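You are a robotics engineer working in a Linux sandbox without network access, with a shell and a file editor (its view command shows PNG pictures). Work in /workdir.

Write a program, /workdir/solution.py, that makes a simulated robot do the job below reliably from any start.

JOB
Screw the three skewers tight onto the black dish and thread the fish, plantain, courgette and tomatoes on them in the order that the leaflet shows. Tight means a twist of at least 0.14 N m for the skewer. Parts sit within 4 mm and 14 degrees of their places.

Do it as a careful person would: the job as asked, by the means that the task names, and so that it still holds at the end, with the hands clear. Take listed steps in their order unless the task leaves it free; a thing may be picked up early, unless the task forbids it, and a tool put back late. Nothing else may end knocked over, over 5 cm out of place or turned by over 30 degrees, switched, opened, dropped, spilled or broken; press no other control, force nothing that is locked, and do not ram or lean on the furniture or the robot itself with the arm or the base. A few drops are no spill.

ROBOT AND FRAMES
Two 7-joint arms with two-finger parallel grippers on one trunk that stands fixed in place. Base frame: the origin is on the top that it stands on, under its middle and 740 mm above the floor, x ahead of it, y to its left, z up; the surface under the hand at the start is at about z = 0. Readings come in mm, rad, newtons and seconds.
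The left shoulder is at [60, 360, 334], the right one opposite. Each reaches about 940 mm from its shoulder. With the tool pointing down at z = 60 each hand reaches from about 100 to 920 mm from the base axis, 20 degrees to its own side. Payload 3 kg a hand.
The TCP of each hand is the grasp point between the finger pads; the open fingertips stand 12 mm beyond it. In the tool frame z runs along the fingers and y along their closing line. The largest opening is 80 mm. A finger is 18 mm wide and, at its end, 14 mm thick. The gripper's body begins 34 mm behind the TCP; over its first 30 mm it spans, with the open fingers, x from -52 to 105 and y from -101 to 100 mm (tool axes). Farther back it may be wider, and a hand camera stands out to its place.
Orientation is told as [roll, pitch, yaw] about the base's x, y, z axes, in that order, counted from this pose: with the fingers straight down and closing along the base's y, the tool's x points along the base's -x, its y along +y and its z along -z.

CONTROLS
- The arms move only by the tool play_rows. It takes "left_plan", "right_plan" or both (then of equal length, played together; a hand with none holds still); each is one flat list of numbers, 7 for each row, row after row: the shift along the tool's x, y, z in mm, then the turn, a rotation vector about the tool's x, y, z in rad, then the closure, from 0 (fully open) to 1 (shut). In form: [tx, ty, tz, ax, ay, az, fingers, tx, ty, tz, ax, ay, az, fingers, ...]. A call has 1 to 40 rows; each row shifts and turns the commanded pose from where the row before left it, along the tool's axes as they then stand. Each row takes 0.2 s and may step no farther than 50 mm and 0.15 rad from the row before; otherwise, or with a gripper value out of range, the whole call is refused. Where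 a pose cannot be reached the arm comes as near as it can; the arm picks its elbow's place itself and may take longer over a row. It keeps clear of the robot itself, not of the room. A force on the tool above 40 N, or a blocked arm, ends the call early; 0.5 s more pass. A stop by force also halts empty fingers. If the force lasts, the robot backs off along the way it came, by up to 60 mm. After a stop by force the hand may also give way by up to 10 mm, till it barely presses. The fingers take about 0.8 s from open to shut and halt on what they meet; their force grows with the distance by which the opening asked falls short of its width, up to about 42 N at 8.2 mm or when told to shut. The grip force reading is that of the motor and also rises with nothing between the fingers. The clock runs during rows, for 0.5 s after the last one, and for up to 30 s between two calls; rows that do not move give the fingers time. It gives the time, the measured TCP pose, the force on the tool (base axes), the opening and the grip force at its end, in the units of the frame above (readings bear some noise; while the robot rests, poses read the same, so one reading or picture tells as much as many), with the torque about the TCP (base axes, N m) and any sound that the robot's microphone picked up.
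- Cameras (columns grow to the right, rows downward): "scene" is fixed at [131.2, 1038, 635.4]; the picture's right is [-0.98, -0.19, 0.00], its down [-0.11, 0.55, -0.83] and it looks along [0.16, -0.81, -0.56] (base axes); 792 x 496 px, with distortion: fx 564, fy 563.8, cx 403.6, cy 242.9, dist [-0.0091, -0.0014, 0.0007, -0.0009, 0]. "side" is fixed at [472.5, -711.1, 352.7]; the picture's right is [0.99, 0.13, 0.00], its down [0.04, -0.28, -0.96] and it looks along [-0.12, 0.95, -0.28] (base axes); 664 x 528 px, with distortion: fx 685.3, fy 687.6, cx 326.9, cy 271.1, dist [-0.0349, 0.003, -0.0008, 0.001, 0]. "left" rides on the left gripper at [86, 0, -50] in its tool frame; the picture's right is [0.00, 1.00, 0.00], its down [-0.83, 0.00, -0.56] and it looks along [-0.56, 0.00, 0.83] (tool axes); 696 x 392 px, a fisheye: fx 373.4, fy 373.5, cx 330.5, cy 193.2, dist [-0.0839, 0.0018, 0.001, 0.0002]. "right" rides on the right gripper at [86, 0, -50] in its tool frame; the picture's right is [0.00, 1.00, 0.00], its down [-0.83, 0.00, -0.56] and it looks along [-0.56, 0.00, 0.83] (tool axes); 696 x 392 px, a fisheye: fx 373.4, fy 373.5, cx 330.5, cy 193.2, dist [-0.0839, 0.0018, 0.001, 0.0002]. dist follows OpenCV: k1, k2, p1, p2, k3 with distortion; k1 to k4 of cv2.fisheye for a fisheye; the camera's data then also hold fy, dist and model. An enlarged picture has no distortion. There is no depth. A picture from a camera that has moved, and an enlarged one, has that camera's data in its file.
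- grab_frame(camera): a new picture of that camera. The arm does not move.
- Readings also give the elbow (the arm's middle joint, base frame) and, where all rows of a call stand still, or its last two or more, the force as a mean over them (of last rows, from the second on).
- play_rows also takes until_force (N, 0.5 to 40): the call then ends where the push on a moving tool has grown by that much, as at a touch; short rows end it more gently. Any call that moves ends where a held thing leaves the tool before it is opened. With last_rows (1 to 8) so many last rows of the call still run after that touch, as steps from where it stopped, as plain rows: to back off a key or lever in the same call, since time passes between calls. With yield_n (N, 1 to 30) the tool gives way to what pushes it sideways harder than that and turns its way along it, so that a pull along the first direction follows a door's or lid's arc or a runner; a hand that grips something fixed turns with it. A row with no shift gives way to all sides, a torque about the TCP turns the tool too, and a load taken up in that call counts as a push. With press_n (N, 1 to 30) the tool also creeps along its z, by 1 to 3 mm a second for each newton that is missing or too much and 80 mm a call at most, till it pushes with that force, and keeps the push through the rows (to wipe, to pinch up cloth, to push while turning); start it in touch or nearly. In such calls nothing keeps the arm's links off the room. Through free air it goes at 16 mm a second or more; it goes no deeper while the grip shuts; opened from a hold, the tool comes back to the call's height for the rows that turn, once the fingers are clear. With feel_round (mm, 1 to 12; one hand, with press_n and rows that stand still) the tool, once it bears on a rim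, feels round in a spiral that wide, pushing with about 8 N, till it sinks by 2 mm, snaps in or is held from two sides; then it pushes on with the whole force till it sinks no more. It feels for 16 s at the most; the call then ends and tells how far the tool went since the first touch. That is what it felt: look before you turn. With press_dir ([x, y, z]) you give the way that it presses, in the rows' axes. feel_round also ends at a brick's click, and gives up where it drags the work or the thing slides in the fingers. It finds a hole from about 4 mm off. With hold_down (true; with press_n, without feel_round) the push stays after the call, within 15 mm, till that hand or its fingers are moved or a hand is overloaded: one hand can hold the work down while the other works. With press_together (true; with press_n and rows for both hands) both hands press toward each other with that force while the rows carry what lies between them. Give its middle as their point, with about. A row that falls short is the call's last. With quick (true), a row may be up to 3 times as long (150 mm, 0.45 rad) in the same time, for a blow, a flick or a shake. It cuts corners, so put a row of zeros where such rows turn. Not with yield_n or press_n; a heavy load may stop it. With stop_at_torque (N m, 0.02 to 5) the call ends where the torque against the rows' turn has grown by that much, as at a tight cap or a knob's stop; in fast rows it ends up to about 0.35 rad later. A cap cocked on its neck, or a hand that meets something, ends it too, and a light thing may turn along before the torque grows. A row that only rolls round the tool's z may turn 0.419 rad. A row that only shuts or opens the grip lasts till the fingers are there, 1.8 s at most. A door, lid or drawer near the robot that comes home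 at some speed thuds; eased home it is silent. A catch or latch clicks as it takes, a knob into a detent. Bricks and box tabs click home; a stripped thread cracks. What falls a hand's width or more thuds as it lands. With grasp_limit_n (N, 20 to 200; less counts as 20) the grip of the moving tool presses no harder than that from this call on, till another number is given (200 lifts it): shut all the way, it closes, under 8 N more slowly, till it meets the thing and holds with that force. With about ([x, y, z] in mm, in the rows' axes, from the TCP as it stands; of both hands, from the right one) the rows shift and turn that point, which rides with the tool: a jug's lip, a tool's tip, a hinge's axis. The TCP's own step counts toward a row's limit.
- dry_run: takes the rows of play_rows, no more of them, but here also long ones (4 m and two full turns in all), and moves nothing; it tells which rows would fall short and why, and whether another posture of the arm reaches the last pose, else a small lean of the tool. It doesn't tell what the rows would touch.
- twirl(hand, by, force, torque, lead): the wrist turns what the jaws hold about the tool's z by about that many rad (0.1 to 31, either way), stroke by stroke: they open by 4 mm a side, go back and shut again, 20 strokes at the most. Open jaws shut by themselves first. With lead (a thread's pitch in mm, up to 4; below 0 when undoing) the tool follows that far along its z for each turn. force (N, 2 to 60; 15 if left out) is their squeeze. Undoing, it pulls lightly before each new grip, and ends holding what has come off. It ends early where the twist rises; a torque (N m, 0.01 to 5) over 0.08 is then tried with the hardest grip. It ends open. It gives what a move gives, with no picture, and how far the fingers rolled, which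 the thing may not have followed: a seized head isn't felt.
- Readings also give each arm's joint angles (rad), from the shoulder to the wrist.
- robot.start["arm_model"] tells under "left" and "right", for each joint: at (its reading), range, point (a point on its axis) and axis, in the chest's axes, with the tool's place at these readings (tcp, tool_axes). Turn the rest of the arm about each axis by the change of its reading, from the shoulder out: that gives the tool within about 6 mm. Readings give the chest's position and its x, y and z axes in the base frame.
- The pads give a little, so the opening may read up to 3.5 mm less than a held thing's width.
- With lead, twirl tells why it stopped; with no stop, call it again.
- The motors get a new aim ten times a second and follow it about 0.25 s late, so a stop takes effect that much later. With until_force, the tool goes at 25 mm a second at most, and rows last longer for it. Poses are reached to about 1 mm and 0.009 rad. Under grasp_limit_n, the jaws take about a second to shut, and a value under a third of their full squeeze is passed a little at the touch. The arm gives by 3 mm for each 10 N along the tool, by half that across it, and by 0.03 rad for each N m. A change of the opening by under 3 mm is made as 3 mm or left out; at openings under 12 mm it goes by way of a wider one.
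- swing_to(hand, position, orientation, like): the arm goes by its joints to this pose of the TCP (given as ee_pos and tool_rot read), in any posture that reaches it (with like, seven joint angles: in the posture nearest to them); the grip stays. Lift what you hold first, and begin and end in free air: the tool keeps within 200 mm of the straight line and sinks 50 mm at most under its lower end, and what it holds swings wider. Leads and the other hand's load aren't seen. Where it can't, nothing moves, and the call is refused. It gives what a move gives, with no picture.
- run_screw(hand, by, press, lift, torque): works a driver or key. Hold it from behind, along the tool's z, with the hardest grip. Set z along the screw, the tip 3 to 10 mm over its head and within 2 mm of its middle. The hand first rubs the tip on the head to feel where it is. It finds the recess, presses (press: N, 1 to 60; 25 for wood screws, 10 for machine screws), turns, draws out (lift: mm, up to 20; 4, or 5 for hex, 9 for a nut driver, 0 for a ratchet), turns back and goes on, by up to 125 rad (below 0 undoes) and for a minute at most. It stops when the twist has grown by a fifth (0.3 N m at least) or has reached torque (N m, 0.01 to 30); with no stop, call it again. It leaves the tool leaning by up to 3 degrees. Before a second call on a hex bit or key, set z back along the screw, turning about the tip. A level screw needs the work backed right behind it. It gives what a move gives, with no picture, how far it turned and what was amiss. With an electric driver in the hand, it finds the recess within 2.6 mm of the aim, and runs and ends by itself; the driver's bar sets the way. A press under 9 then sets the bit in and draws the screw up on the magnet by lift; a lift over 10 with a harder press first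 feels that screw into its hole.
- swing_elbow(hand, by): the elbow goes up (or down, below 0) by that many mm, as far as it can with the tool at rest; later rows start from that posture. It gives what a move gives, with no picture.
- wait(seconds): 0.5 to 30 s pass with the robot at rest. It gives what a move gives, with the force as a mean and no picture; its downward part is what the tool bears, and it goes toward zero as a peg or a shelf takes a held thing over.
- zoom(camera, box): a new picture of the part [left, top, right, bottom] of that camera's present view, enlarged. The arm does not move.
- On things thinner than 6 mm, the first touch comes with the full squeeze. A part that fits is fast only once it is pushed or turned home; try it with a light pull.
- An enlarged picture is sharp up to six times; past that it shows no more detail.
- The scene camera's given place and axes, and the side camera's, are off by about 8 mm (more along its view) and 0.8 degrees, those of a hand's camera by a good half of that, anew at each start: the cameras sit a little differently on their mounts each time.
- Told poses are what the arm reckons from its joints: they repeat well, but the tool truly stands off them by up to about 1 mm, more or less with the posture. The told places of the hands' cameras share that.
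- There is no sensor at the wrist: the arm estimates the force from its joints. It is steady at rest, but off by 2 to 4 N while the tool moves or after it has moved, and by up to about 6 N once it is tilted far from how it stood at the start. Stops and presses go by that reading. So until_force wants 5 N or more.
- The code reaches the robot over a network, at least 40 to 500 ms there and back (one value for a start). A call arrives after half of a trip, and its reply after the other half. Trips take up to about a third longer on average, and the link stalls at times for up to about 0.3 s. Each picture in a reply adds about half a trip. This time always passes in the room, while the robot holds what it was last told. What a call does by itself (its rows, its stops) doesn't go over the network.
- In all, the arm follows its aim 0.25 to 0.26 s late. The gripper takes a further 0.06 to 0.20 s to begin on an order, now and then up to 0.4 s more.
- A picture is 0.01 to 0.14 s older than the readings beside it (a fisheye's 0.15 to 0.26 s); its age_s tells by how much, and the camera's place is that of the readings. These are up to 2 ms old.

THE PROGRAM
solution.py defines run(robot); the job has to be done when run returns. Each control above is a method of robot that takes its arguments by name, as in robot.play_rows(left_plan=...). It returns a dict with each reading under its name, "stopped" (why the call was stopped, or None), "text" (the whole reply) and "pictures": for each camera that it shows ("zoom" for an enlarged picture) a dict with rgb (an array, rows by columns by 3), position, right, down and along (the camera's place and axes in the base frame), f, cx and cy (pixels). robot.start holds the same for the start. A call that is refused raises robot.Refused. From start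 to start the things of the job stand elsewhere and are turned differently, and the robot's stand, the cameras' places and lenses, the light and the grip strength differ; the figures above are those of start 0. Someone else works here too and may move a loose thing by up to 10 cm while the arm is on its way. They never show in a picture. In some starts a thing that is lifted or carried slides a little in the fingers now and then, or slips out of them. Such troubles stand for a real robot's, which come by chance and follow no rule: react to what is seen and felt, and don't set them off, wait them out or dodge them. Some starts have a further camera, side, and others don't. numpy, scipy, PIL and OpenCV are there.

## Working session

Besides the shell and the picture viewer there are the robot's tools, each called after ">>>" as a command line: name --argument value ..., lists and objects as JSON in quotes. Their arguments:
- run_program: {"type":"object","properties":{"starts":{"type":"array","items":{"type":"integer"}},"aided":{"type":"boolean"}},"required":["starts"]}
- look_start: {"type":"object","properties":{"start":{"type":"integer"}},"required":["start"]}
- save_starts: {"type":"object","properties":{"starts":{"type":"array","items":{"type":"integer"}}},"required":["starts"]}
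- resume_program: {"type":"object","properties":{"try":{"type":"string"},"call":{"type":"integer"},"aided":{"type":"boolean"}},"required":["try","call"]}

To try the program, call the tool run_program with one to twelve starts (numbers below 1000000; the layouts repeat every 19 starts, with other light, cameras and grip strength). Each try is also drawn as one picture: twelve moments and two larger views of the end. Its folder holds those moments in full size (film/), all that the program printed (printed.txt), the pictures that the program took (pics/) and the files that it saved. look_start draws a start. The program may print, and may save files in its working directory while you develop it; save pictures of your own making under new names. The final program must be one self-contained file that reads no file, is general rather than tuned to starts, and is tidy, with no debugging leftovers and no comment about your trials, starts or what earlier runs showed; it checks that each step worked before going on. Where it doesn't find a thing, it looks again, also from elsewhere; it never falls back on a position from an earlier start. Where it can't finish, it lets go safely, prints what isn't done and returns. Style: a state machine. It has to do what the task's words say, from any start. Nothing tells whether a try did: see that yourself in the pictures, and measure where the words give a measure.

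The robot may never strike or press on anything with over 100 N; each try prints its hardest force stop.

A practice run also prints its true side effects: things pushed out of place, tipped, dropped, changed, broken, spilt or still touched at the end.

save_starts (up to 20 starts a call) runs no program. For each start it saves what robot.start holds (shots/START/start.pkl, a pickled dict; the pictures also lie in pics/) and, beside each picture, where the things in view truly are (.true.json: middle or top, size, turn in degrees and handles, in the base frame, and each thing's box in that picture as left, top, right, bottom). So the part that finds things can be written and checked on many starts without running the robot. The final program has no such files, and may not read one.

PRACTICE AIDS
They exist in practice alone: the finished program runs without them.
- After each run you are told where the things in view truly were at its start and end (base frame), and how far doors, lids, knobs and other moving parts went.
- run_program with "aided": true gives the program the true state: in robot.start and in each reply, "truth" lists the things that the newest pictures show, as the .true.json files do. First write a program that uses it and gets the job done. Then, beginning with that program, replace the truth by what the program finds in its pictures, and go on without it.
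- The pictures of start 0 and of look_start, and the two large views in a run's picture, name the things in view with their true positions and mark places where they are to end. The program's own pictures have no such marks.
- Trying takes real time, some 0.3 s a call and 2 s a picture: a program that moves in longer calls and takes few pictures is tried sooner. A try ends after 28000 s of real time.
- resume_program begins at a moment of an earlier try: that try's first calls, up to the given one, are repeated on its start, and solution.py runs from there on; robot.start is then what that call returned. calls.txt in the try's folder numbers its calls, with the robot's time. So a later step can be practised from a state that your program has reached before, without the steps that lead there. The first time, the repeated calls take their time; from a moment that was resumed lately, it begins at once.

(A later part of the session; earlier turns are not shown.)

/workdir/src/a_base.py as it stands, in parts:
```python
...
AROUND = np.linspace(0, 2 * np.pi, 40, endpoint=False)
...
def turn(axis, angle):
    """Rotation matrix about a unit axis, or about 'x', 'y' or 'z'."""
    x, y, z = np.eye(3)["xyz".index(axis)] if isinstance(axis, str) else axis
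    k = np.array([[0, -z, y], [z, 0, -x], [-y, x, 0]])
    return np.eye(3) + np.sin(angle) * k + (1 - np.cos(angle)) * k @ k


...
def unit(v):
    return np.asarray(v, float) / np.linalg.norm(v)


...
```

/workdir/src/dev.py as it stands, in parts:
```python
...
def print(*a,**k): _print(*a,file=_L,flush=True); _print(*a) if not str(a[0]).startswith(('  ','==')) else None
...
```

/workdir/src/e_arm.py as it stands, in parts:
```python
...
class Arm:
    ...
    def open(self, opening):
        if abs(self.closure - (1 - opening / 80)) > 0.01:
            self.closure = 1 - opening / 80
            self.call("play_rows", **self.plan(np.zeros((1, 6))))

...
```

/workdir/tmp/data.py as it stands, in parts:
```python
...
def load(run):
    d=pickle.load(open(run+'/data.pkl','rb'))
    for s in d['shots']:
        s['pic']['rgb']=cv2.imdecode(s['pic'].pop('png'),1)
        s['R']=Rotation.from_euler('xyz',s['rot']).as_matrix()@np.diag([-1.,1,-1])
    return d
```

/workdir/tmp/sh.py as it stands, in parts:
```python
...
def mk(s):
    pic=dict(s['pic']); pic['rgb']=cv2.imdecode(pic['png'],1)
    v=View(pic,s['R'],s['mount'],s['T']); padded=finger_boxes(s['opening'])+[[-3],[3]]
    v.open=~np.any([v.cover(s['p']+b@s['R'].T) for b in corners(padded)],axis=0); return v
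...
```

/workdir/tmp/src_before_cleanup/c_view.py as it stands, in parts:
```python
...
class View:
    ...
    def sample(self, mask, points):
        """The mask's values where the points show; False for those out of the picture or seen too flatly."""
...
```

```bash
cd /workdir; cat src/f_scene.py; cat tmp/skin2.py
```

```text
from e_arm import *

WALL = 750.0
BOARD_TOP = 12.0
PEG_TOP = 23.0
STUD_SPACING = 73.5
DISH_FLOOR = 6.0
NUT_TOP = 36.5
ROD_LENGTH = 126.5
TIP = NUT_TOP + ROD_LENGTH
GRIP_HEIGHT = ROD_LENGTH - 24
CELL = 4
FLOOR = np.moveaxis(np.mgrid[20:740:CELL, -860:860:CELL], 0, -1).astype(float)


def rounded_box(length, width, radius, z):
    ways = np.linspace(0, 2 * np.pi, 28, endpoint=False) + np.pi / 28
    ways = np.column_stack([np.cos(ways), np.sin(ways)])
    flat = np.sign(ways) * (np.array([length, width]) / 2 - radius) + radius * ways / np.cos(np.pi / 28)
    return np.c_[flat, np.full(28, z)]


def along(outline, spacing):
    """Points all along a closed outline."""
    sides = zip(outline, np.roll(outline, -1, axis=0))
    return np.vstack([np.linspace(a, b, int(np.linalg.norm(b - a) / spacing) + 1, endpoint=False) for a, b in sides])


def balls(points, radius):
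    points = np.reshape(points, (-1, 3))
    return np.c_[points, np.full(len(points), radius)]


def column(x, y, top, radius):
    return balls([(x, y, z) for z in np.arange(0, top, radius / 2)], radius)


ROBOT_COLUMNS = np.r_[
    column(60, 360, 420, 66),
    column(60, -360, 420, 66),
    balls([(60, side * 360, z) for side in (1, -1) for z in (0, 260, 334)], 76),
    column(0, 0, 100, 52),  # the stand between the arms, its plate and its pole
    balls([(x, y, 103) for x in (30, 57) for y in (-16, 16)], 24),
    column(-25, 0, 800, 45),
]


class Thing:
    """A piece of food or a skewer. Its axes are None till it has been seen from near."""

    def __init__(self, kind, centre, axes=None):
        self.kind, self.centre, self.axes = kind, np.array(centre, float), axes
        self.failures = 0
        self.missed = []  # the closing lines of the grasps that failed

    def breadth(self):
        """A held thing's width between the fingers."""
        return 5 if self.kind is SKEWER else np.ptp(self.kind.body @ self.axes[1])

    def opening(self):
        return self.breadth() + 15

    def depth(self):
        """How far its lowest part lies under its centre."""
        nut = np.r_[ring(12.5, 0), ring(12.5, -NUT_HEIGHT)]
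        return -((nut if self.kind is SKEWER else self.kind.body) @ self.axes[2]).min()

    def lies(self):
        return self.axes[2, 2] < 0.7

    def balls(self):
        axes = np.eye(3) if self.axes is None else self.axes
        if self.kind is SKEWER:
            rod = np.outer(np.linspace(0, ROD_LENGTH - 2.5, 32), axes[:, 2])
            nut = np.r_[ring(8, -4), ring(8, 4 - NUT_HEIGHT)][::4] @ axes.T
            return np.r_[balls(self.centre + rod, 2.5), balls(self.centre + nut, 5)]
        if self.axes is None:
            return balls(self.centre, self.kind.reach + 3)
        return np.r_[balls(self.centre + self.kind.body @ axes.T, 1), balls(self.centre, self.kind.height / 2)]


class Slab:
    """A flat thing of a known shape on the table: its middle and the way of its long side."""

    def __init__(self, x, y, yaw):
        self.numbers = np.array([x, y, yaw])
        self.axes = turn("z", yaw)

    def place(self, points):
        return np.array(points, float) @ self.axes.T + [*self.numbers[:2], 0]

    def covers(self, point):
        return (abs((point - self.place(0 * UP)) @ self.axes)[:2] < np.divide(self.size, 2)).all()

    def outline(self, view, within):
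        """The rim of the patch of its colour, as far as that lies near where its rim should."""
        grown, shrunk = (along(rounded_box(*np.add(self.size, 2 * d), 30, 12), 20) for d in (within, -within))
        band = view.cover(self.place(grown)) & ~view.cover(self.place(shrunk))
        labels, areas, _ = patches(view.masks[self.colour], 3)
        patch = np.isin(labels, 1 + np.flatnonzero(areas > 1000 * view.scale(self.place(0 * UP)) ** 2))
        return Outline(view, ndimage.binary_fill_holes(patch), band & view.open, 240)

    def outlines(self, views, within):
        """Its rim in each of the views that show enough of it."""
        return [outline for outline in (self.outline(view, within) for view in views) if len(outline.pixels) > 100]

    def misfit(self, outline, swell):
        """The swell is how many pixels the patch looks larger all round than it is."""
        errors = np.min([outline.misfit(self.place(body)) for body in self.bodies], axis=0)
        return errors - swell / outline.view.scale(self.place(0 * UP))

    def refitted(self, views, swell, within):
        """The thing as the views show it, and how well they agree on it."""
        outlines = self.outlines(views, within)
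        if not outlines:
            return self, 0.0

        def misfit(numbers):
            return np.concatenate([type(self)(*numbers).misfit(outline, swell) for outline in outlines])

        numbers = fit(misfit, self.numbers, [8, 8, 0.08])
        return type(self)(*numbers), agreement(misfit(numbers))


class Dish(Slab):
    """The black dish, whose own x points to its tab."""

    colour, size = "black", (235, 120)
    bodies = (
        np.r_[rounded_box(235, 120, 30, 17), rounded_box(229, 117, 27, 0)],
        np.r_[rounded_box(40, 49, 2, 16), rounded_box(40, 49, 2, 12)] + [121.5, 0, 0],
    )

    def stud(self, index, z):
        return self.place([(index - 1) * STUD_SPACING, 0, z])

    def balls(self):
        rim = np.r_[along(rounded_box(230, 115, 28, 15), 4), along(self.bodies[1][:28], 4) - [0, 0, 2]]
        bottom = [(x, y, DISH_FLOOR - 4) for x in range(-104, 105, 8) for y in range(-48, 49, 8)]
        return np.r_[balls(self.place(rim), 2.5), balls(self.place(bottom), 4)]


class WoodenBoard(Slab):
    colour, size = "orange", (238, 208)
    bodies = (np.r_[rounded_box(*size, 1, BOARD_TOP), rounded_box(*size, 1, 0)],)

    def balls(self):
        top = [(x, y, BOARD_TOP - 2) for x in range(-114, 115, 6) for y in range(-99, 100, 6)]
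        return balls(self.place(np.r_[along(rounded_box(235, 205, 1, BOARD_TOP - 2), 3), top]), 1.5)


class BlueBoard(WoodenBoard):
    colour = "blue"


class Post:
    """One of the dish's studs with what stands on it."""

    def __init__(self, index, recipe):
        self.index, self.recipe = index, recipe
        self.has_skewer = self.screwed = self.tight = False
        self.threaded = self.failures = 0
        self.askew = 0.0  # how far the piece that was threaded last has turned in its fall
        self.crooked = []

    def level(self, count):
        """The height of the top of so many pieces."""
        return NUT_TOP + sum(kind.height for kind in self.recipe[:count])

    def heights(self, kind):
        """The heights at which it has something of this kind's colour."""
        if kind is SKEWER:
            return [25, NUT_TOP] if self.has_skewer else [25]
        tops = [self.level(n + 1) for n in range(self.threaded) if self.recipe[n] is kind]
        return [top - down for top in tops for down in (0, kind.height)]

    def balls(self, dish):
        parts = [balls(dish.stud(self.index, 0) + ring(9, 13)[::4], 5), balls(dish.stud(self.index, 25), 4)]
        if self.has_skewer:
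            parts.append(Thing(SKEWER, dish.stud(self.index, NUT_TOP + 4 * (not self.screwed))).balls())
        for n, kind in enumerate(self.recipe[: self.threaded]):
            parts.append(Thing(kind, dish.stud(self.index, self.level(n) + kind.height / 2), dish.axes).balls())
        return np.vstack(parts)


def votes(views, names, z):
    """For each cell of the table, how many views show one of these materials at this height over it."""
    cells = np.c_[FLOOR.reshape(-1, 2), np.full(FLOOR.size // 2, z)]
    total = sum(view.sample(np.any([view.masks[n] for n in names], axis=0) & view.open, cells) * 1 for view in views)
    return total.reshape(FLOOR.shape[:2])


def largest(cells, thinnest):
    labels, areas, _ = patches(cells, thinnest / CELL)
    return labels == 1 + areas.argmax() if len(areas) else labels > 0


def rectangle(cells):
    """The middle of the smallest rectangle round some cells, and the way of its long side."""
    middle, (length, width), degrees = cv2.minAreaRect(np.float32(FLOOR[cells]))
    return *middle, np.radians(degrees + 90 * (width > length))


class Scene:
    """What is known of the table and the things on it."""

    def __init__(self, recipes):
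        self.posts = [Post(index, recipe) for index, recipe in enumerate(recipes)]
        self.dish = None
        self.boards, self.pegs, self.loose, self.unconfirmed = [], [], [], []
        self.furniture = ROBOT_COLUMNS
        self.table = self.bare = np.zeros(FLOOR.shape[:2], bool)

    def map_table(self, views):
        """Finds the bare table, the boards and the leaflet."""
        self.bare = patches(votes(views, ["table"], 0) > 0, 5)[0] > 0
        self.table = self.hull(largest(self.bare, 20), box=True)
        boards = [self.showing(views, board.colour, BOARD_TOP) for board in (WoodenBoard, BlueBoard)]
        if not all(cells.any() for cells in boards):
            raise Trouble("a board is not to be seen")
        self.boards = [
            board(*rectangle(cells)).refitted(views, 0, 14)[0] for board, cells in zip((WoodenBoard, BlueBoard), boards)
        ]
        covered = self.table & ~np.any([self.bare, self.showing(views, "black", 15), *map(self.hull, boards)], axis=0)
        covered = ndimage.binary_opening(covered & (FLOOR[..., 0] > 400), np.ones((15, 15)))
        covered = self.hull(largest(covered, 20))
        ramp = np.minimum(np.cumsum(covered, axis=0) * CELL * 2 - CELL, 280)
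        leaflet = balls(np.c_[FLOOR[covered], ramp[covered]], 1.5)
        self.furniture = np.vstack([ROBOT_COLUMNS, leaflet, *(board.balls() for board in self.boards)])
        self.table = ndimage.binary_erosion(self.table & ~covered, iterations=4, border_value=1)

    def showing(self, views, name, z):
        """The largest stretch of the table where most views show this material at this height."""
        others = [other for other in ("table", "black", "grey", "blue") if other != name]
        cells = ndimage.binary_fill_holes(votes(views, [name], z) > votes(views, others, z))
        return largest(cells & self.table, 50)

    @staticmethod
    def hull(cells, box=False):
        """The cells within the convex hull of some cells, or within the smallest rectangle round them."""
        points = np.int32(np.argwhere(cells)[:, ::-1])
        filled = np.zeros(cells.shape, np.uint8)
        if len(points):
            outline = cv2.boxPoints(cv2.minAreaRect(points)).round() if box else cv2.convexHull(points)
            cv2.fillConvexPoly(filled, np.int32(outline), 1)
        return filled > 0

    @staticmethod
    def within(cells, point):
        i, j = np.round((point[:2] - FLOOR[0, 0]) / CELL).astype(int)
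        return 0 <= i < cells.shape[0] and 0 <= j < cells.shape[1] and cells[i, j]

    def find_dish(self, views, swell=0.0):
        """The dish as the views show it anywhere on the table, or None."""
        cells = self.showing(views, "black", 15)
        if cells.sum() * CELL**2 < 15000:
            return None
        *middle, yaw = rectangle(cells)
        guesses = [Dish(*(middle - 9 * turn("z", a)[:2, 0]), a) for a in (yaw, yaw + np.pi)]
        if self.dish:
            guesses = [max(guesses, key=lambda guess: guess.axes[:, 0] @ self.dish.axes[:, 0])]
        return max((guess.refitted(views, swell, 28) for guess in guesses), key=lambda found: found[1])[0]

    def sightings(self, view, kind):
        """Where a wide view shows patches of the colour and size of a loose thing of this kind."""
        taken = [self.dish.stud(post.index, z) for post in self.posts for z in post.heights(kind)]
        if kind is PLANTAIN:
            view = self.without_wood(view)
        labels, _, middles = patches(seeds(view, kind), 3)
        places = []
        for label, (box, middle) in enumerate(zip(ndimage.find_objects(labels), middles), 1):
            roughly = view.at_height(middle, 25)[0]
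            for pixel in lumps(np.pad(labels[box] == label, 1), view.scale(roughly), kind):
                place = view.at_height(pixel + [box[1].start - 1, box[0].start - 1], self.ground(roughly) + 18)[0]
                sight = unit(place - view.eye)
                on_post = any(np.linalg.norm(np.cross(point - view.eye, sight)) < kind.reach for point in taken)
                on_robot = (np.linalg.norm(ROBOT_COLUMNS[:, :3] - place, axis=1) < ROBOT_COLUMNS[:, 3]).any()
                whole = view.sample(view.open, place + ring(16, 0)).all()
                if whole and self.within(self.table, place) and not (on_post or on_robot):
                    places.append(place)
        return places

    def find_things(self, views):
        """Lists the loose things anew: of each kind as many as are still wanted, the most often seen."""
        earlier, self.loose, ranked = self.loose, [], []
        for kind in (SKEWER, *KINDS):
            seen = [(place, view) for view in views for place in self.sightings(view, kind)]
            seen.sort(key=lambda pair: unit(pair[0] - pair[1].eye)[2])
            witnesses = {}
            for place, view in seen:
                same = (thing for thing in witnesses if np.linalg.norm(thing.centre - place) < 25)
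                witnesses.setdefault(next(same, Thing(kind, place)), set()).add(view)
            doubts = np.reshape([thing.centre for thing in self.unconfirmed if thing.kind is kind], (-1, 3))
            for thing, its_views in witnesses.items():
                doubted = (np.linalg.norm(doubts - thing.centre, axis=1) < 25).sum()
                ranked.append((len(its_views) / 3**doubted, thing))
        for _, thing in sorted(ranked, key=lambda pair: -pair[0]):
            lacking = sum(other.kind is thing.kind for other in self.loose) < self.wanted(thing.kind)
            if lacking and all(np.linalg.norm(other.centre - thing.centre) > 20 for other in self.loose):
                self.loose.append(thing)
        for thing, old in itertools.product(self.loose, earlier):
            if thing.kind is old.kind and np.linalg.norm((thing.centre - old.centre)[:2]) < 15:
                thing.failures = old.failures

    def wanted(self, kind):
        if kind is SKEWER:
            return sum(not post.has_skewer for post in self.posts)
        return sum(post.recipe[post.threaded :].count(kind) for post in self.posts)

    def follow(self, view, in_hand=None):
        """Notes where a wide view shows that things have been moved; gives where it shows each."""
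        shown = {}
        for kind in (SKEWER, *KINDS):
            things = [thing for thing in self.loose if thing.kind is kind and thing is not in_hand]
            places = self.sightings(view, kind) if things else []
            pairs = sorted(
                (np.linalg.norm(np.cross(thing.centre - place, unit(place - view.eye))), i, j)
                for (i, thing), (j, place) in itertools.product(enumerate(things), enumerate(places))
            )
            taken = []
            for moved, i, j in pairs:
                thing = things[i]
                if thing in shown or j in taken or moved > 140:
                    continue
                if moved > 17:
                    if not view.sample(view.open, thing.centre)[0]:
                        continue
                    thing.centre, thing.axes = places[j], None
                shown[thing] = places[j]
                taken.append(j)
        return shown

    def put_on(self, post, thing):
        self.loose.remove(thing)
        post.threaded += thing.kind is not SKEWER
        post.has_skewer = True

    def neighbours(self, body):
        """The loose things that may be in a hand's way to a body of balls, the nearest first."""
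        gaps = {thing: distance.cdist(body[:, :3], thing.balls()[:, :3]).min() for thing in self.loose}
        return sorted((thing for thing in gaps if 0 < gaps[thing] < 110), key=gaps.get)

    def ground(self, point):
        """The height of what a thing stands on at a point."""
        return DISH_FLOOR if self.dish.covers(point) else BOARD_TOP * any(board.covers(point) for board in self.boards)

    def resting_pose(self, glimpses):
        """A loose thing's pose, and how well it fits; one that stands nearly level on the ground is put so."""
        kind = glimpses[0].kind
        centre, axes, quality = fit_skewer(glimpses) if kind is SKEWER else fit_piece(glimpses)
        up = axes[:, np.abs(axes[2]).argmax() if kind is FISH else 2]
        if abs(up[2]) < np.cos(np.radians(9)):
            return centre, axes, quality
        level = from_rotvec(np.cross(up, UP) * np.sign(up[2])) @ axes
        height = self.ground(centre) + Thing(kind, centre, level).depth()
        if abs(centre[2] - height) < 5:
            centre[2] = height
        return adjusted(glimpses, centre, level, 3 * np.eye(3)[:2], [0.1 * UP] * (kind.corners > 0))[:2] + (quality,)

    def without_wood(self, view):
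        """The view with the wooden board, a shade less green and too large, taken out of the plantain's masks."""
        top = self.boards[0].balls()[:, :3]
        board = ndimage.binary_dilation(view.cover(top), iterations=8)
        shades = view.ungreen[board & view.masks["orange"]]
        if not len(shades):
            return view
        labels, areas, _ = patches(board & (view.ungreen > np.percentile(shades, 70) - 0.018), 3)
        large = 1 + np.flatnonzero(areas > 1500 * view.scale(top.mean(axis=0)) ** 2)
        wood = np.isin(labels, np.r_[large, labels[[1, -2]].ravel(), labels[:, [1, -2]].ravel()]) & (labels > 0)
        view = copy.copy(view)
        view.masks = {**view.masks, **{name: view.masks[name] & ~wood for name in ("plantain", "orange")}}
        return view

    def glimpse(self, view, thing, near, within):
        """A glimpse of a thing near a point, kept apart from the pieces beside it."""
        beside = [other for other in self.loose if other is not thing and other.kind is not SKEWER]
        view = view.without([other.balls() for other in beside if 20 < np.linalg.norm(other.centre - near) < 55])
        if self.dish.covers(near):
            view.masks = {**view.masks, "fish": view.masks["flesh"]}  # the dish has the hue of a fish's skin
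        return Glimpse(self.without_wood(view) if thing.kind is PLANTAIN else view, thing.kind, near, within)

    def obstacles(self, *without):
        """Everything that a hand must keep off, as balls."""
        parts = [self.furniture, *self.pegs] + [thing.balls() for thing in self.loose if thing not in without]
        if self.dish:
            parts += [self.dish.balls()] + [post.balls(self.dish) for post in self.posts if post not in without]
        return np.vstack(parts)
# collects the fish measurements of dev runs: glimpses and truth
from ld import *
import re
from ld import _U
def cases(globs):
    for r in sorted(x for g in globs for x in glob.glob('/workdir/runs/'+g)):
        try: S=shots(r)
        except Exception: continue
        ns=sorted((int(os.path.basename(f)[3:7]),f) for f in glob.glob(r+'/st_*.pkl'))
        for (n,f) in ns:
            if not f.endswith('_locate.pkl'): continue
            m=min([k for k,g in ns if k>n]+[99999])
            Z=[s for s in S if n<s['n']<=m and s['state']=='locate' and iszoom(s) and s['kind']=='fish']
            if len(Z)<2 or not Z[-1]['truth']: continue
            try: j=state(r.split('/')[-1],n,'locate')
            except Exception: continue
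            T=[t for t in Z[-1]['truth'] if 'fish' in t['name']]; 
            if not T: continue
            t=min(T,key=lambda t:np.linalg.norm(t['centre']-Z[-1]['thing'][0]))
            if np.linalg.norm(t['centre']-Z[-1]['thing'][0])>20 or np.linalg.norm(t['centre']-Z[0]['thing'][0])>20: continue
            yield r[-12:],n,j,Z,t
import os
if __name__=='__main__':
    out=[]
    for r,n,j,Z,t in cases(['041*','045*','05[45]*','06*']):
        G=[j.scene.glimpse(mk(s),j.thing,np.array(t['centre'],float),12) for s in Z]; keep=[i for i,g in enumerate(G) if g.found]
        fits=[(fit_piece([G[i] for i in keep[:k]]),j.scene.resting_pose([G[i] for i in keep[:k]])) for k in range(2,len(keep)+1)]
        out.append((r,n,[Z[i] for i in keep],t,fits))
    pickle.dump([(r,n,[{k:v for k,v in s.items() if k!='truth'} for s in Z],t,f) for r,n,Z,t,f in out],open('skin2.pkl','wb')); print(len(out))
```

```bash
cd /workdir; cat src/a_base.py src/c_colour.py src/c_view.py src/e_arm.py
```

```text
import copy
import itertools
import re

import cv2
import numpy as np
from scipy import ndimage
from scipy.spatial import distance
from scipy.spatial.transform import Rotation

UP = np.array([0.0, 0.0, 1.0])
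AROUND = np.linspace(0, 2 * np.pi, 40, endpoint=False)
TOOL_DOWN = np.diag([-1.0, 1.0, -1.0])
ELBOW_UP = (0, 1, 3, 4, 5, 6)  # the joints that move; the third stays at 0
DRAWN_IN = (-0.87, 0, 2.56, 0, 1.45)  # joints 2 to 6 with the hand high and near the shoulder


def turn(axis, angle):
    """Rotation matrix about a unit axis, or about 'x', 'y' or 'z'."""
    x, y, z = np.eye(3)["xyz".index(axis)] if isinstance(axis, str) else axis
    k = np.array([[0, -z, y], [z, 0, -x], [-y, x, 0]])
    return np.eye(3) + np.sin(angle) * k + (1 - np.cos(angle)) * k @ k


def rotvec(R):
    return cv2.Rodrigues(np.ascontiguousarray(R))[0].ravel()


def from_rotvec(v):
    return cv2.Rodrigues(np.array(v, float))[0]


def unit(v):
    return np.asarray(v, float) / np.linalg.norm(v)


def hand_axes(yaw, lean=0.0, roll=0.0):
    """Tool axes with the fingers down; a lean above 0 raises the camera's side."""
    return turn("z", yaw) @ turn("x", roll) @ turn("y", lean) @ TOOL_DOWN


class Kinematics:
    """One arm's joints, from the model that the robot tells."""

    def __init__(self, model, chest):
        self.at = np.array(model["at"])
        self.low, self.high = np.array(model["range"]).T
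        self.points = np.array(model["point"]) + chest
        self.axes = np.array([unit(a) for a in model["axis"]])
        self.tcp = np.array(model["tcp"]) + chest
        self.tool = Rotation.from_matrix(np.array(model["tool_axes"]).T).as_matrix()
        self.shoulder = self.points[0]

    def forward(self, q):
        """The tool's place and axes, and each joint's point and axis."""
        R, t = np.eye(3), np.zeros(3)
        points, axes = np.empty((7, 3)), np.empty((7, 3))
        for i in range(7):
            points[i], axes[i] = R @ self.points[i] + t, R @ self.axes[i]
            R = R @ from_rotvec(self.axes[i] * (q[i] - self.at[i]))
            t = points[i] - R @ self.points[i]
        return R @ self.tcp + t, R @ self.tool, points, axes

    def solve(self, p, R, seed, free=range(7), margin=0.05):
        """The joint angles that reach the pose with the least motion from the seed, or None."""
        q, free = np.array(seed, float), list(free)
        for _ in range(30):
            here, axes_now, points, axes = self.forward(q)
            error = np.r_[(p - here) / 300, rotvec(R @ axes_now.T)]
            if np.abs(error).max() < 2e-3:
                return q
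            J = np.c_[np.cross(axes, here - points) / 300, axes].T[:, free]
            step = J.T @ np.linalg.solve(J @ J.T + 1e-3 * np.eye(6), error)
            q[free] += step * min(1, 0.5 / np.abs(step).max())
            q = np.clip(q, self.low + margin, self.high - margin)
        return None

    def posture(self, p, R):
        """The elbow-up joint angles for a pose, or None."""
        wrist = p - 210 * R[:, 2] - self.shoulder
        if not 170 < np.linalg.norm(wrist) < 790:
            return None
        seed = np.array([np.arctan2(wrist[1], wrist[0]) * self.axes[0, 2], 0.2, 0, 2.0, 0, 1.0, 0])
        left_over = rotvec(self.forward(seed)[1].T @ R)
        seed[6] = left_over[2] * np.sign(self.axes[6] @ self.tool[:, 2])
        middle = (self.low[6] + self.high[6]) / 2
        seed[6] = (seed[6] - middle + np.pi) % (2 * np.pi) - np.pi + middle
        return self.solve(p, R, seed, free=ELBOW_UP, margin=0.12)
from a_base import *


def solid(mask, slit):
    """A mask without its holes, and without slits as narrow as given."""
    closed = cv2.morphologyEx(mask.astype(np.uint8), cv2.MORPH_CLOSE, np.ones((int(slit) // 2 * 2 + 1,) * 2))
    return ndimage.binary_fill_holes(closed)


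def table_colour(rgb):
    """The mean colour of the green table in a wide picture."""
    r, g, b = pixels = rgb[::3, ::3].reshape(-1, 3).T.astype(float)
    return np.median(pixels[:, (g > 1.08 * r) & (g > 1.03 * b) & (g > 50)], axis=1)


def materials(rgb, table):
    """A mask for each material, and each pixel's lack of green, from colours balanced so that the table is grey."""
    colour = cv2.GaussianBlur(rgb.astype(np.float32), (0, 0), 0.8) / np.float32(table) + 0.02
    light = colour.sum(axis=2)
    red, blue = (colour[..., 0] - colour[..., 1]) / light, colour[..., 2] / light
    light = light / np.percentile(light[::4, ::4], 75)
    lit, glaring = light > 0.12, rgb[..., :2].min(axis=2) > 235
    orange = lit & (red > 0.09) & (red < 0.33) & (blue < 0.26) & (blue < 0.37 - 0.6 * red)
    olive = lit & (blue < 0.22) & (blue < 0.31 - 0.87 * red)
    pale = (red > 0.03) & (red < 0.09) & (blue > 0.21) & (blue < 0.305 + 0.03 * glaring) & (light > 0.6)
    pink = lit & (red > 0.04) & (red < 0.3) & (blue > 0.281 - 0.2 * red) & (blue < 0.4)
    neutral = (red > 0.03) & (red < 0.14) & (abs(blue - 0.335) < 0.065)
    tomato = lit & (red > 0.3) & (blue > 0.26 - 0.45 * red)
    grey = neutral & (red < 0.11) & (blue > 0.275 + 0.3 * red) & (light > 0.5)
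    return {
        "table": lit & (abs(red) < 0.03) & (abs(blue - 0.325) < 0.035),
        "blue": lit & (blue > 0.42),
        "black": neutral & (light < 0.5) | (light < 0.18),
        "grey": grey & (red > 0.04),
        "metal": neutral & (light > 0.3),
        "orange": orange & ~olive,
        "pale": pale,
        "flesh": pink & (red > 0.075),
        "pink": pink & (red > 0.1) & (light > 0.45) & ~solid(tomato, 15),
        "tomato": tomato,
        "plantain": orange | lit & (red > 0) & (red < 0.33) & (blue < 0.26),
        "courgette": pale | lit & (red < 0.1) & (blue < 0.285 - 0.2 * red),
        "fish": pink,
        "skewer": grey,
    }, red + blue
from c_colour import *


class View:
    """A hand camera's picture, placed by the measured error of its mount."""

    def __init__(self, picture, tool, mount, table):
        self.rgb = picture["rgb"]
        self.masks, self.ungreen = materials(self.rgb, table)
        self.told_eye = np.array(picture["position"], float)
        self.told_axes = np.column_stack([picture[k] for k in ("right", "down", "along")])
        self.focal = np.array([picture["f"], picture.get("fy", picture["f"])])
        self.middle = np.array([picture["cx"], picture["cy"]])
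        self.fisheye = np.array(picture["dist"]) if picture.get("model") == "fisheye" else None
        self.open = np.ones(self.rgb.shape[:2], bool)
        self.tool, self.wide = tool, None
        self.place(mount)

    def place(self, mount):
        self.eye = self.told_eye + self.tool @ mount[:3]
        self.axes = from_rotvec(self.tool @ mount[3:]) @ self.told_axes

    def pixels(self, points):
        local = (np.reshape(points, (-1, 3)) - self.eye) @ self.axes
        if self.fisheye is None:
            return local[:, :2] / np.maximum(local[:, 2:], 1) * self.focal + self.middle
        off = np.linalg.norm(local[:, :2], axis=1, keepdims=True) + 1e-9
        angle = np.minimum(np.arctan2(off, local[:, 2:]), 1.45)
        bent = angle * np.polyval(np.r_[self.fisheye[::-1], 1], angle**2)
        return local[:, :2] / off * bent * self.focal + self.middle

    def local_rays(self, pixels):
        flat = (np.reshape(pixels, (-1, 2)) - self.middle) / self.focal
        if self.fisheye is not None:
            flat = cv2.fisheye.undistortPoints(flat[None], np.eye(3), self.fisheye)[0]
        rays = np.c_[flat, np.ones(len(flat))]
        return rays / np.linalg.norm(rays, axis=1, keepdims=True)

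    def scale(self, point):
        """Pixels for each mm at a point."""
        return self.focal[0] / np.linalg.norm(point - self.eye)

    def circle(self, point, radius):
        """The mask of a ball round a point."""
        ahead = unit(point - self.eye)
        side = unit(np.cross(ahead, self.axes[:, 1]))
        rim = point + radius * (np.outer(np.cos(AROUND), side) + np.outer(np.sin(AROUND), np.cross(ahead, side)))
        return self.cover(rim)

    def cover(self, points):
        """The mask of the convex hull of some points."""
        mask = np.zeros(self.rgb.shape[:2], np.uint8)
        return cv2.fillConvexPoly(mask, cv2.convexHull(np.int32(self.pixels(points).round())), 1) > 0

    def without(self, bodies):
        """This view with what some bodies, each given as balls, hide left out."""
        view = copy.copy(self)
        for balls in bodies:
            points = balls[:, None, :3] + balls[:, 3, None, None] * np.r_[np.eye(3), -np.eye(3)]
            view.open = view.open & ~ndimage.binary_dilation(self.cover(points), iterations=8)
        return view

    def sample(self, mask, points):
        """The mask's values where the points show; False for those out of the picture or seen too flatly."""
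        points = np.reshape(points, (-1, 3))
        u, v = self.pixels(points).round().astype(int).T
        offsets = points - self.eye
        steep = offsets[:, 2] < -0.55 * np.linalg.norm(offsets, axis=1)
        shown = steep & (u >= 0) & (v >= 0) & (u < mask.shape[1]) & (v < mask.shape[0])
        return shown & mask[v * shown, u * shown]

    def at_height(self, pixels, z):
        rays = self.local_rays(pixels) @ self.axes.T
        return self.eye + rays * (z - self.eye[2]) / np.minimum(rays[:, 2:], -0.05)


class Outline:
    """The rim of a patch in a view, to be compared with a convex body."""

    def __init__(self, view, patch, trusted, most=140):
        rows, cols = np.nonzero((patch[:, 1:] != patch[:, :-1]) & trusted[:, 1:])
        across = np.c_[cols + 0.5, rows]
        rows, cols = np.nonzero((patch[1:] != patch[:-1]) & trusted[1:])
        pixels = np.r_[across, np.c_[cols, rows + 0.5]]
        self.pixels = pixels[np.random.default_rng(0).permutation(len(pixels))[:most]]
        self.view = view
        if not len(pixels):
            return
        rays = view.local_rays(self.pixels)
        ahead = unit(rays.mean(axis=0))
        side = unit(np.cross([0, 1, 0], ahead))
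        self.facing = np.column_stack([side, np.cross(ahead, side), ahead])
        rays = rays @ self.facing
        self.flat = rays[:, :2] / rays[:, 2:]

    def misfit(self, vertices):
        """How many mm each point of the rim lies outside the body's silhouette."""
        local = (vertices - self.view.eye) @ (self.view.axes @ self.facing)
        flat = local[:, :2] / local[:, 2:]
        hull = flat[cv2.convexHull(np.float32(flat * 1000), returnPoints=False)[:, 0]]
        edges = np.roll(hull, -1, axis=0) - hull
        normals = edges[:, ::-1] * [1, -1] / (np.linalg.norm(edges, axis=1, keepdims=True) + 1e-12)
        return (self.flat @ normals.T - (hull * normals).sum(axis=1)).max(axis=1) * local[:, 2].mean()
from d_things import *

CAMERA = np.array([86.0, 0.0, -50.0])
CAMERA_SIGHT = unit([-0.56, 0.0, 0.83])
HAND_BOXES = [
    [(-21, -102, -46), (21, 102, -34)],  # palm
    [(-32, -103, -155), (32, 103, -44)],  # body, and the knob above it
    [(-53, -45, -95), (-28, 45, -48)],  # box behind the body
    [(69, -14, -73), (106, 14, -34)],  # camera
    [(25, -6, -98), (75, 6, -60)],  # camera stalk
    [(-52, -52, -275), (52, 52, -105)],  # wrist
]
CORNERS = np.array(list(itertools.product((0, 1), repeat=3)))
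PARKING_PLACES = ((190, 830, 400.0), (150, 740, 430.0), (260, 740, 430.0))


class Trouble(Exception):
    """A step did not go as it should."""


def finger_boxes(opening):
    """The low and high corners of the fingers' parts, in the tool's frame."""
    inner = opening / 2
    one = np.array([[(-9.5, inner, -12), (9.5, inner + 14.5, 12)], [(-11, inner, -34), (11, inner + 27, -8)]])
    return np.r_[one, np.sort(one * [1, -1, 1], axis=1)]


def hand_boxes(opening):
    return np.r_[finger_boxes(opening), HAND_BOXES]


def corners(boxes):
    return boxes[:, :1] + CORNERS * (boxes[:, 1:] - boxes[:, :1])


class Arm:
    """One arm with its gripper and camera."""

    def __init__(self, robot, side):
        self.robot, self.side = robot, side
        self.outward = 1 if side == "left" else -1
        self.joints = Kinematics(robot.start["arm_model"][side], np.array(robot.start["chest position"]))
        aside = hand_axes(self.outward * 1.3, 0.2)
        self.parking = [(np.multiply(p, [1, self.outward, 1]), aside) for p in PARKING_PLACES]
        self.bounds = None
        self.reading = robot.start
        self.aim = self.pose()
        self.closure = 0.0
        self.settled = False
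        self.parked = False
        self.mount = np.zeros(6)
        self.swell = 0.0
        self.table = None

    def read(self, name):
        return np.array(self.reading[f"{self.side}_{name}"], float)

    def pose(self):
        return self.read("ee_pos"), Rotation.from_euler("xyz", self.read("tool_rot")).as_matrix() @ TOOL_DOWN

    def call(self, control, **arguments):
        """Runs a control of the robot, and tells why it was stopped, if it was."""
        self.reading = getattr(self.robot, control)(**arguments)
        self.settled = control == "wait"
        if "leant on" in self.reading["text"]:
            print(f"Warning: the {self.side} arm has touched something.")
        if self.reading["stopped"] or control == "twirl" or "press_n" in arguments:
            self.aim = self.pose()
        return self.reading["stopped"]

    def plan(self, rows):
        return {f"{self.side}_plan": [float(x) for row in rows for x in (*row, self.closure)]}

    def rows_to(self, p, R, step):
        start, axes = self.aim
        turning = rotvec(axes.T @ R)
        count = min(40, int(max(np.linalg.norm(p - start), np.linalg.norm(turning) * 250) / step) + 1)
        stages = [axes @ from_rotvec(turning * i / count) for i in range(count)]
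        return [np.r_[(p - start) @ stage, turning] / count for stage in stages]

    def can_pass(self, places):
        """Whether the robot reckons that the hand, turned as it is, gets to these places in turn."""
        p, R = self.aim
        rows = [np.r_[step @ R, 0, 0, 0] for step in np.diff([p, *places], axis=0)]
        return "every row is in reach" in self.robot.dry_run(**self.plan(rows))["text"]

    def feel(self, p, R, step=3, **options):
        """Goes straight toward a pose, and tells why it stopped short, if it did."""
        plan = self.plan(self.rows_to(p, R, step))
        self.aim = np.array(p, float), R
        return self.call("play_rows", **plan, **options)

    def move(self, p, R, step=35):
        stopped = self.feel(p, R, step)
        if stopped or np.linalg.norm(self.pose()[0] - p) > 6:
            self.aim = self.pose()
            raise Trouble(stopped or "the arm fell short of its aim")

    def nudge(self, shift):
        """Shifts the hand from where it truly stands."""
        self.aim = self.pose()[0], self.aim[1]
        self.move(self.aim[0] + shift, self.aim[1], 10)

    def rise(self, height, step=35):
        p, R = self.aim
        if p[2] < height - 1:
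            self.move(np.r_[p[:2], height], R, step)

    def swing(self, p, R, posture):
        """Goes by the joints to a pose; False where the robot knows no way there."""
        orientation = Rotation.from_matrix(R @ TOOL_DOWN).as_euler("xyz")
        try:
            stopped = self.call(
                "swing_to", hand=self.side, position=p.tolist(), orientation=orientation.tolist(), like=posture.tolist()
            )
        except self.robot.Refused:
            return False
        self.parked = False
        if stopped:
            raise Trouble(stopped)
        self.aim = p, R
        return True

    def open(self, opening):
        if abs(self.closure - (1 - opening / 80)) > 0.01:
            self.closure = 1 - opening / 80
            self.call("play_rows", **self.plan(np.zeros((1, 6))))

    def shut(self, force):
        """Grips, and gives the opening that is left."""
        self.closure = 1.0
        self.call("play_rows", **self.plan(np.zeros((3, 6))), grasp_limit_n=force)
        return float(self.read("opening"))

    def ease_shut(self, widest, narrowest):
        """Closes a little farther each time, till the fingers just press; a large step would squeeze with 20 N."""
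        opening = widest
        for _ in range(32):
            self.closure = 1 - opening / 80
            rows = [0, 0, 0, 0, 0, 0, self.closure - 0.06, 0, 0, 0, 0, 0, 0, self.closure]
            self.call("play_rows", **{f"{self.side}_plan": rows}, grasp_limit_n=200)
            force = self.read("gripper_force")
            if 1.2 < force < 9 or opening < narrowest:
                return
            opening += 0.5 if force > 9 else -0.35
        self.open(widest + 5)

    def grip(self, held):
        """Shuts the fingers on a thing, no harder than its kind bears."""
        if held.kind in SOFT:
            self.ease_shut(held.breadth() + 1.4, min(held.breadth(), np.ptp(held.kind.body[:, 1])) - 1.5)
        else:
            self.shut(200 if held.kind is SKEWER else 20)

    def twirl(self, angle):
        """Spins what the fingers hold; gives how far they rolled, and why they stopped, if they did."""
        stopped = self.call("twirl", hand=self.side, by=angle, force=30, torque=0.2, lead=1.0)
        self.closure = 1 - float(self.read("opening")) / 80
        return float(re.search(r"fingers rolled: (-?[\d.]+)", self.reading["text"])[1]), stopped

    def picture(self):
        if not self.settled:
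            self.call("wait", seconds=0.5)
        picture = self.robot.grab_frame(camera=self.side)["pictures"][self.side]
        if self.table is None:
            self.table = table_colour(picture["rgb"])
        return self.view(picture)

    def enlarged(self, wide, point, radius):
        """A close view round a point that the present wide view shows."""
        height, width = wide.rgb.shape[:2]
        middle = np.clip(wide.pixels(point)[0], 12, [width - 12, height - 12])
        half = max(radius * wide.scale(point), 20)
        extent = np.minimum(half, np.minimum(middle, [width, height] - middle))
        box = [int(x) for x in (*(middle - extent), *(middle + extent))]
        close = self.view(self.robot.zoom(camera=self.side, box=box)["pictures"]["zoom"])
        close.wide = wide
        return close

    def view(self, picture):
        p, R = self.pose()
        view = View(picture, R, self.mount, self.table)
        padded = finger_boxes(self.read("opening")) + [[-3], [3]]
        view.open = ~np.any([view.cover(p + box @ R.T) for box in corners(padded)], axis=0)
        return view
```

```bash
cd /workdir/tmp; export OMP_NUM_THREADS=1; cat ld.py | head -60; cat > skin3.py <<'EOF'
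from ld import *
from sh import mk
C=pickle.load(open('skin2.pkl','rb'))
r,n,Z,t,f=C[-1]
print(t, len(Z), Z[0].keys())
print([(c[0][:3]+c[0][-3:],c[1],len(c[2]),round(c[3]['tilt'])) for c in C])
EOF
python skin3.py
```

```text
from sh import *
import h_job
class _U(pickle.Unpickler):
    def persistent_load(s,p): return KN[p[1]] if p[0]=='kind' else None if p[0]=='robot' else getattr(h_job,p[1]) if p[0]=='class' else p[1]
def state(run,n,name='*'): return __import__('up').upgrade(_U(open(sorted(glob.glob('/workdir/runs/%s/st_%04d_%s.pkl'%(run,n,name)))[0],'rb')).load())
def ang(R): return 'yaw %.0f lean %.0f roll %.0f'%(np.degrees(np.arctan2(-R[0,1],R[1,1])),np.degrees(np.arcsin(R[2,0])),np.degrees(np.arcsin(R[2,1])))
def why(d,obstacles):
    obstacles=around(obstacles,d.p,400); j,boxes=d.arm.joints,hand_boxes(d.opening)
    g=gap(obstacles,d.p,d.R,boxes)
    if g<d.margin:
        k=np.argmin([gap(obstacles,d.p,d.R,b[None]) for b in boxes]); i=np.argmin([clearance(o[None],d.p,d.R,boxes[k][None]) for o in obstacles]); return 'end %.0f box %d %s'%(g,k,obstacles[i].round())
    q=j.posture(d.top,d.R)
    if q is None: return 'top reach'
    if body_gap(d.arm,q)<SWING_GAP+3: return 'top body'
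    for p,R in [(p,d.R) for p in (*np.linspace(d.top,d.ready,3),d.p)]+[(d.p,d.turned)]:
        q=j.solve(p,R,q,free=ELBOW_UP,margin=0.05)
        if q is None: return 'reach'
        if arm_gap(d.arm,obstacles,q)<5: return 'arm gap'
        if body_gap(d.arm,q)<-6: return 'body'
    way=np.r_[np.linspace(d.p,d.ready,6),np.linspace(d.ready,d.top,12)[1:]]; gaps=[gap(obstacles,p,d.R,boxes) for p in way]
    if min(gaps)<d.margin: return 'way %d %.0f'%(np.argmin(gaps),min(gaps))
    if gaps[-1]<=CRUISE_GAP: return 'top gap %.0f'%gaps[-1]
    if gap(obstacles,d.p,d.turned,boxes)<d.margin: return 'turned'
    return 'OK'
if __name__=='__main__':
    j=state(sys.argv[1],int(sys.argv[2])); O=j.scene.obstacles(j.thing); print(j.thing.centre,j.thing.axes.T)
    for arm in j.arms:
        for d in list(grasps(arm,j.thing))[1::3]:
            w=why(d,O); print(arm.side,ang(d.R),d.held.axes[:,2].round(2),w,(any(j.to_post(arm,d.held)),any(j.to_stand(arm,d.held))) if w=='OK' else '') if arm.side in sys.argv or w=='OK' else 0
{'name': 'fish chunk', 'centre': [153.0, -55.0, 18.0], 'size': [34.0, 34.0, 25.0], 'yaw': -108.0, 'tilt': 25, 'foot_top_z': [-1.0, 38.0]} 3 dict_keys(['state', 'n', 'hand', 'pic', 'p', 'R', 'mount', 'T', 'swell', 'opening', 'kind', 'thing', 'held', 'dish', 'post'])
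[('/04t43', 364, 2, 0), ('/04t43', 451, 4, 0), ('/04t43', 690, 4, 0), ('/04t44', 358, 2, 0), ('/04t44', 374, 4, 0), ('/04t44', 419, 3, 0), ('/04t44', 667, 2, 0), ('/04t45', 289, 2, 0), ('/04t45', 402, 3, 0), ('/04t45', 672, 3, 25), ('/04t46', 363, 3, 0), ('/04t46', 509, 2, 0), ('/04t46', 713, 2, 0), ('/04t46', 762, 2, 0), ('/04t46', 811, 2, 0), ('/04t46', 989, 3, 0), ('/04t46', 1098, 3, 0), ('/04t46', 1184, 3, 0), ('/04t46', 1290, 2, 0), ('/04t47', 432, 2, 0), ('/04t47', 537, 4, 0), ('/04t47', 951, 2, 22), ('/04t48', 358, 3, 0), ('/04t48', 420, 3, 0), ('/04t48', 663, 2, 0), ('/04t51', 63, 2, 0), ('/04t51', 345, 3, 28), ('/04t51', 375, 4, 0), ('/04t51', 556, 2, 27), ('/04t51', 789, 3, 0), ('/04t61', 324, 2, 0), ('/04t61', 488, 3, 0), ('/04t61', 517, 3, 0), ('/04t61', 761, 3, 0), ('/04t64', 308, 2, 0), ('/04t64', 421, 3, 0), ('/04t64', 692, 3, 25), ('/05t49', 359, 3, 0), ('/05t49', 484, 3, 0), ('/05t49', 730, 3, 0), ('/05t49', 765, 3, 0), ('/05t50', 365, 4, 0), ('/05t50', 457, 3, 0), ('/05t50', 745, 2, 0), ('/05t52', 365, 3, 0), ('/05t52', 455, 2, 0), ('/05t52', 470, 3, 0), ('/05t52', 724, 4, 0), ('/05t57', 307, 3, 0), ('/05t57', 475, 3, 0), ('/05t57', 736, 4, 0), ('/05t53', 388, 3, 24), ('/05t53', 518, 2, 0), ('/05t53', 756, 2, 0), ('/05t54', 282, 2, 0), ('/05t54', 402, 3, 0), ('/05t54', 717, 2, 0), ('/05t55', 400, 2, 0), ('/05t55', 443, 4, 24), ('/05t55', 696, 3, 0), ('/05t56', 413, 3, 90), ('/05t56', 494, 4, 0), ('/05t56', 633, 3, 90), ('/05t56', 694, 2, 90), ('061104', 396, 3, 0), ('061104', 541, 3, 0), ('061104', 866, 2, 22), ('061105', 430, 3, 0), ('061105', 479, 3, 0), ('061105', 728, 2, 0), ('061110', 367, 3, 24), ('061110', 501, 2, 0), ('061110', 528, 3, 0), ('061110', 779, 3, 0), ('061110', 810, 3, 0), ('061110', 830, 3, 0), ('061121', 380, 2, 0), ('061121', 486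, 2, 0), ('061121', 565, 4, 0), ('061121', 824, 3, 25)]
```

```bash
cd /workdir/tmp; export OMP_NUM_THREADS=1; cat > skin3.py <<'EOF'
from ld import *
from sh import mk
C=pickle.load(open('skin2.pkl','rb'))
side = np.array([(x, -16.8, z) for x in np.linspace(-9, 9, 7) for z in np.linspace(-7, 7, 5)])
out=[]
for r,n,Z,t,f in C:
    V=[mk(s) for s in Z]
    for k,(raw,rest) in enumerate(f,2):
        c,A,q=rest
        if q<0.55: continue
        rows=[]
        for a in AROUND[::10]:
            T=A@turn('z',a)
            fac=[-T[:,1]@unit(v.eye-c+17*T[:,1]) for v in V[:k]]
            fl=[v.sample(v.masks['flesh'],c+side@T.T).mean() for v in V[:k]]
            yaw=np.degrees(np.arctan2(T[0,1]*-1,T[1,1]))
            rows.append((yaw,fac,fl))
        tilt=np.degrees(np.arccos(np.abs(A[2]).max()))
        out.append((r,n,k,len(Z),t['yaw'],t['tilt'],tilt,rows))
pickle.dump(out,open('skin3.pkl','wb'))
import collections
H=collections.defaultdict(list)
for r,n,k,m,ty,tt,tilt,rows in out:
    if k!=m or tt==90: continue
    d=[abs((y-ty+180)%360-180) for y,_,_ in rows]; i=int(np.argmin(d))
    for j,(y,fac,fl) in enumerate(rows):
        for a,b in zip(fac,fl):
            if a>0: H[(j==i,min(int(a*10),6))].append(round(b,2))
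for key in sorted(H): print(key,len(H[key]),np.percentile(H[key],[0,5,25,50,75,95,100]).round(2))
for o in out:
    if o[0].endswith('121') and o[1]==565:
        print(o[:7]); 
        for y,fac,fl in o[7]: print('  ',round(y),np.round(fac,2),np.round(fl,2))
EOF
python skin3.py
```

```text
(False, 0) 24 [0.   0.   0.07 0.42 0.61 0.98 1.  ]
(False, 1) 36 [0.14 0.34 0.62 0.83 0.92 1.   1.  ]
(False, 2) 34 [0.51 0.56 0.63 0.78 0.96 1.   1.  ]
(False, 3) 40 [0.71 0.74 0.97 1.   1.   1.   1.  ]
(False, 4) 46 [1. 1. 1. 1. 1. 1. 1.]
(False, 5) 24 [0.71 1.   1.   1.   1.   1.   1.  ]
(False, 6) 1 [1. 1. 1. 1. 1. 1. 1.]
(True, 0) 12 [0.   0.   0.   0.   0.   0.04 0.06]
(True, 1) 9 [0. 0. 0. 0. 0. 0. 0.]
(True, 2) 14 [0. 0. 0. 0. 0. 0. 0.]
(True, 3) 28 [0. 0. 0. 0. 0. 0. 0.]
(True, 4) 15 [0.   0.   0.   0.   0.   0.14 0.14]
(True, 5) 7 [0. 0. 0. 0. 0. 0. 0.]
(True, 6) 1 [0. 0. 0. 0. 0. 0. 0.]
('061_start121', 565, 2, 4, -68.0, 0, np.float64(0.0020996146211985562))
   -67 [-0.07  0.16] [0.8 0. ]
   23 [-0.06  0.46] [0.74 1.  ]
   113 [-0.04 -0.26] [0.91 1.  ]
   -157 [-0.05 -0.54] [0.89 1.  ]
('061_start121', 565, 3, 4, -68.0, 0, np.float64(0.006620153424456184))
   -67 [-0.07  0.16  0.16] [0.83 0.   0.  ]
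   23 [-0.06  0.46  0.11] [0.57 1.   0.94]
   113 [-0.04 -0.26 -0.27] [0.8 1.  1. ]
   -157 [-0.05 -0.54 -0.22] [0.94 1.   1.  ]
('061_start121', 565, 4, 4, -68.0, 0, np.float64(9.17215454929406))
   -158 [-0.06 -0.55 -0.23  0.03] [0.97 1.   1.   0.11]
   -67 [-0.22  0.02  0.01  0.04] [0.94 0.06 0.   0.  ]
   22 [-0.05  0.47  0.12 -0.15] [0.06 1.   0.86 1.  ]
   113 [ 0.11 -0.13 -0.12 -0.16] [0.14 0.91 0.97 1.  ]
```

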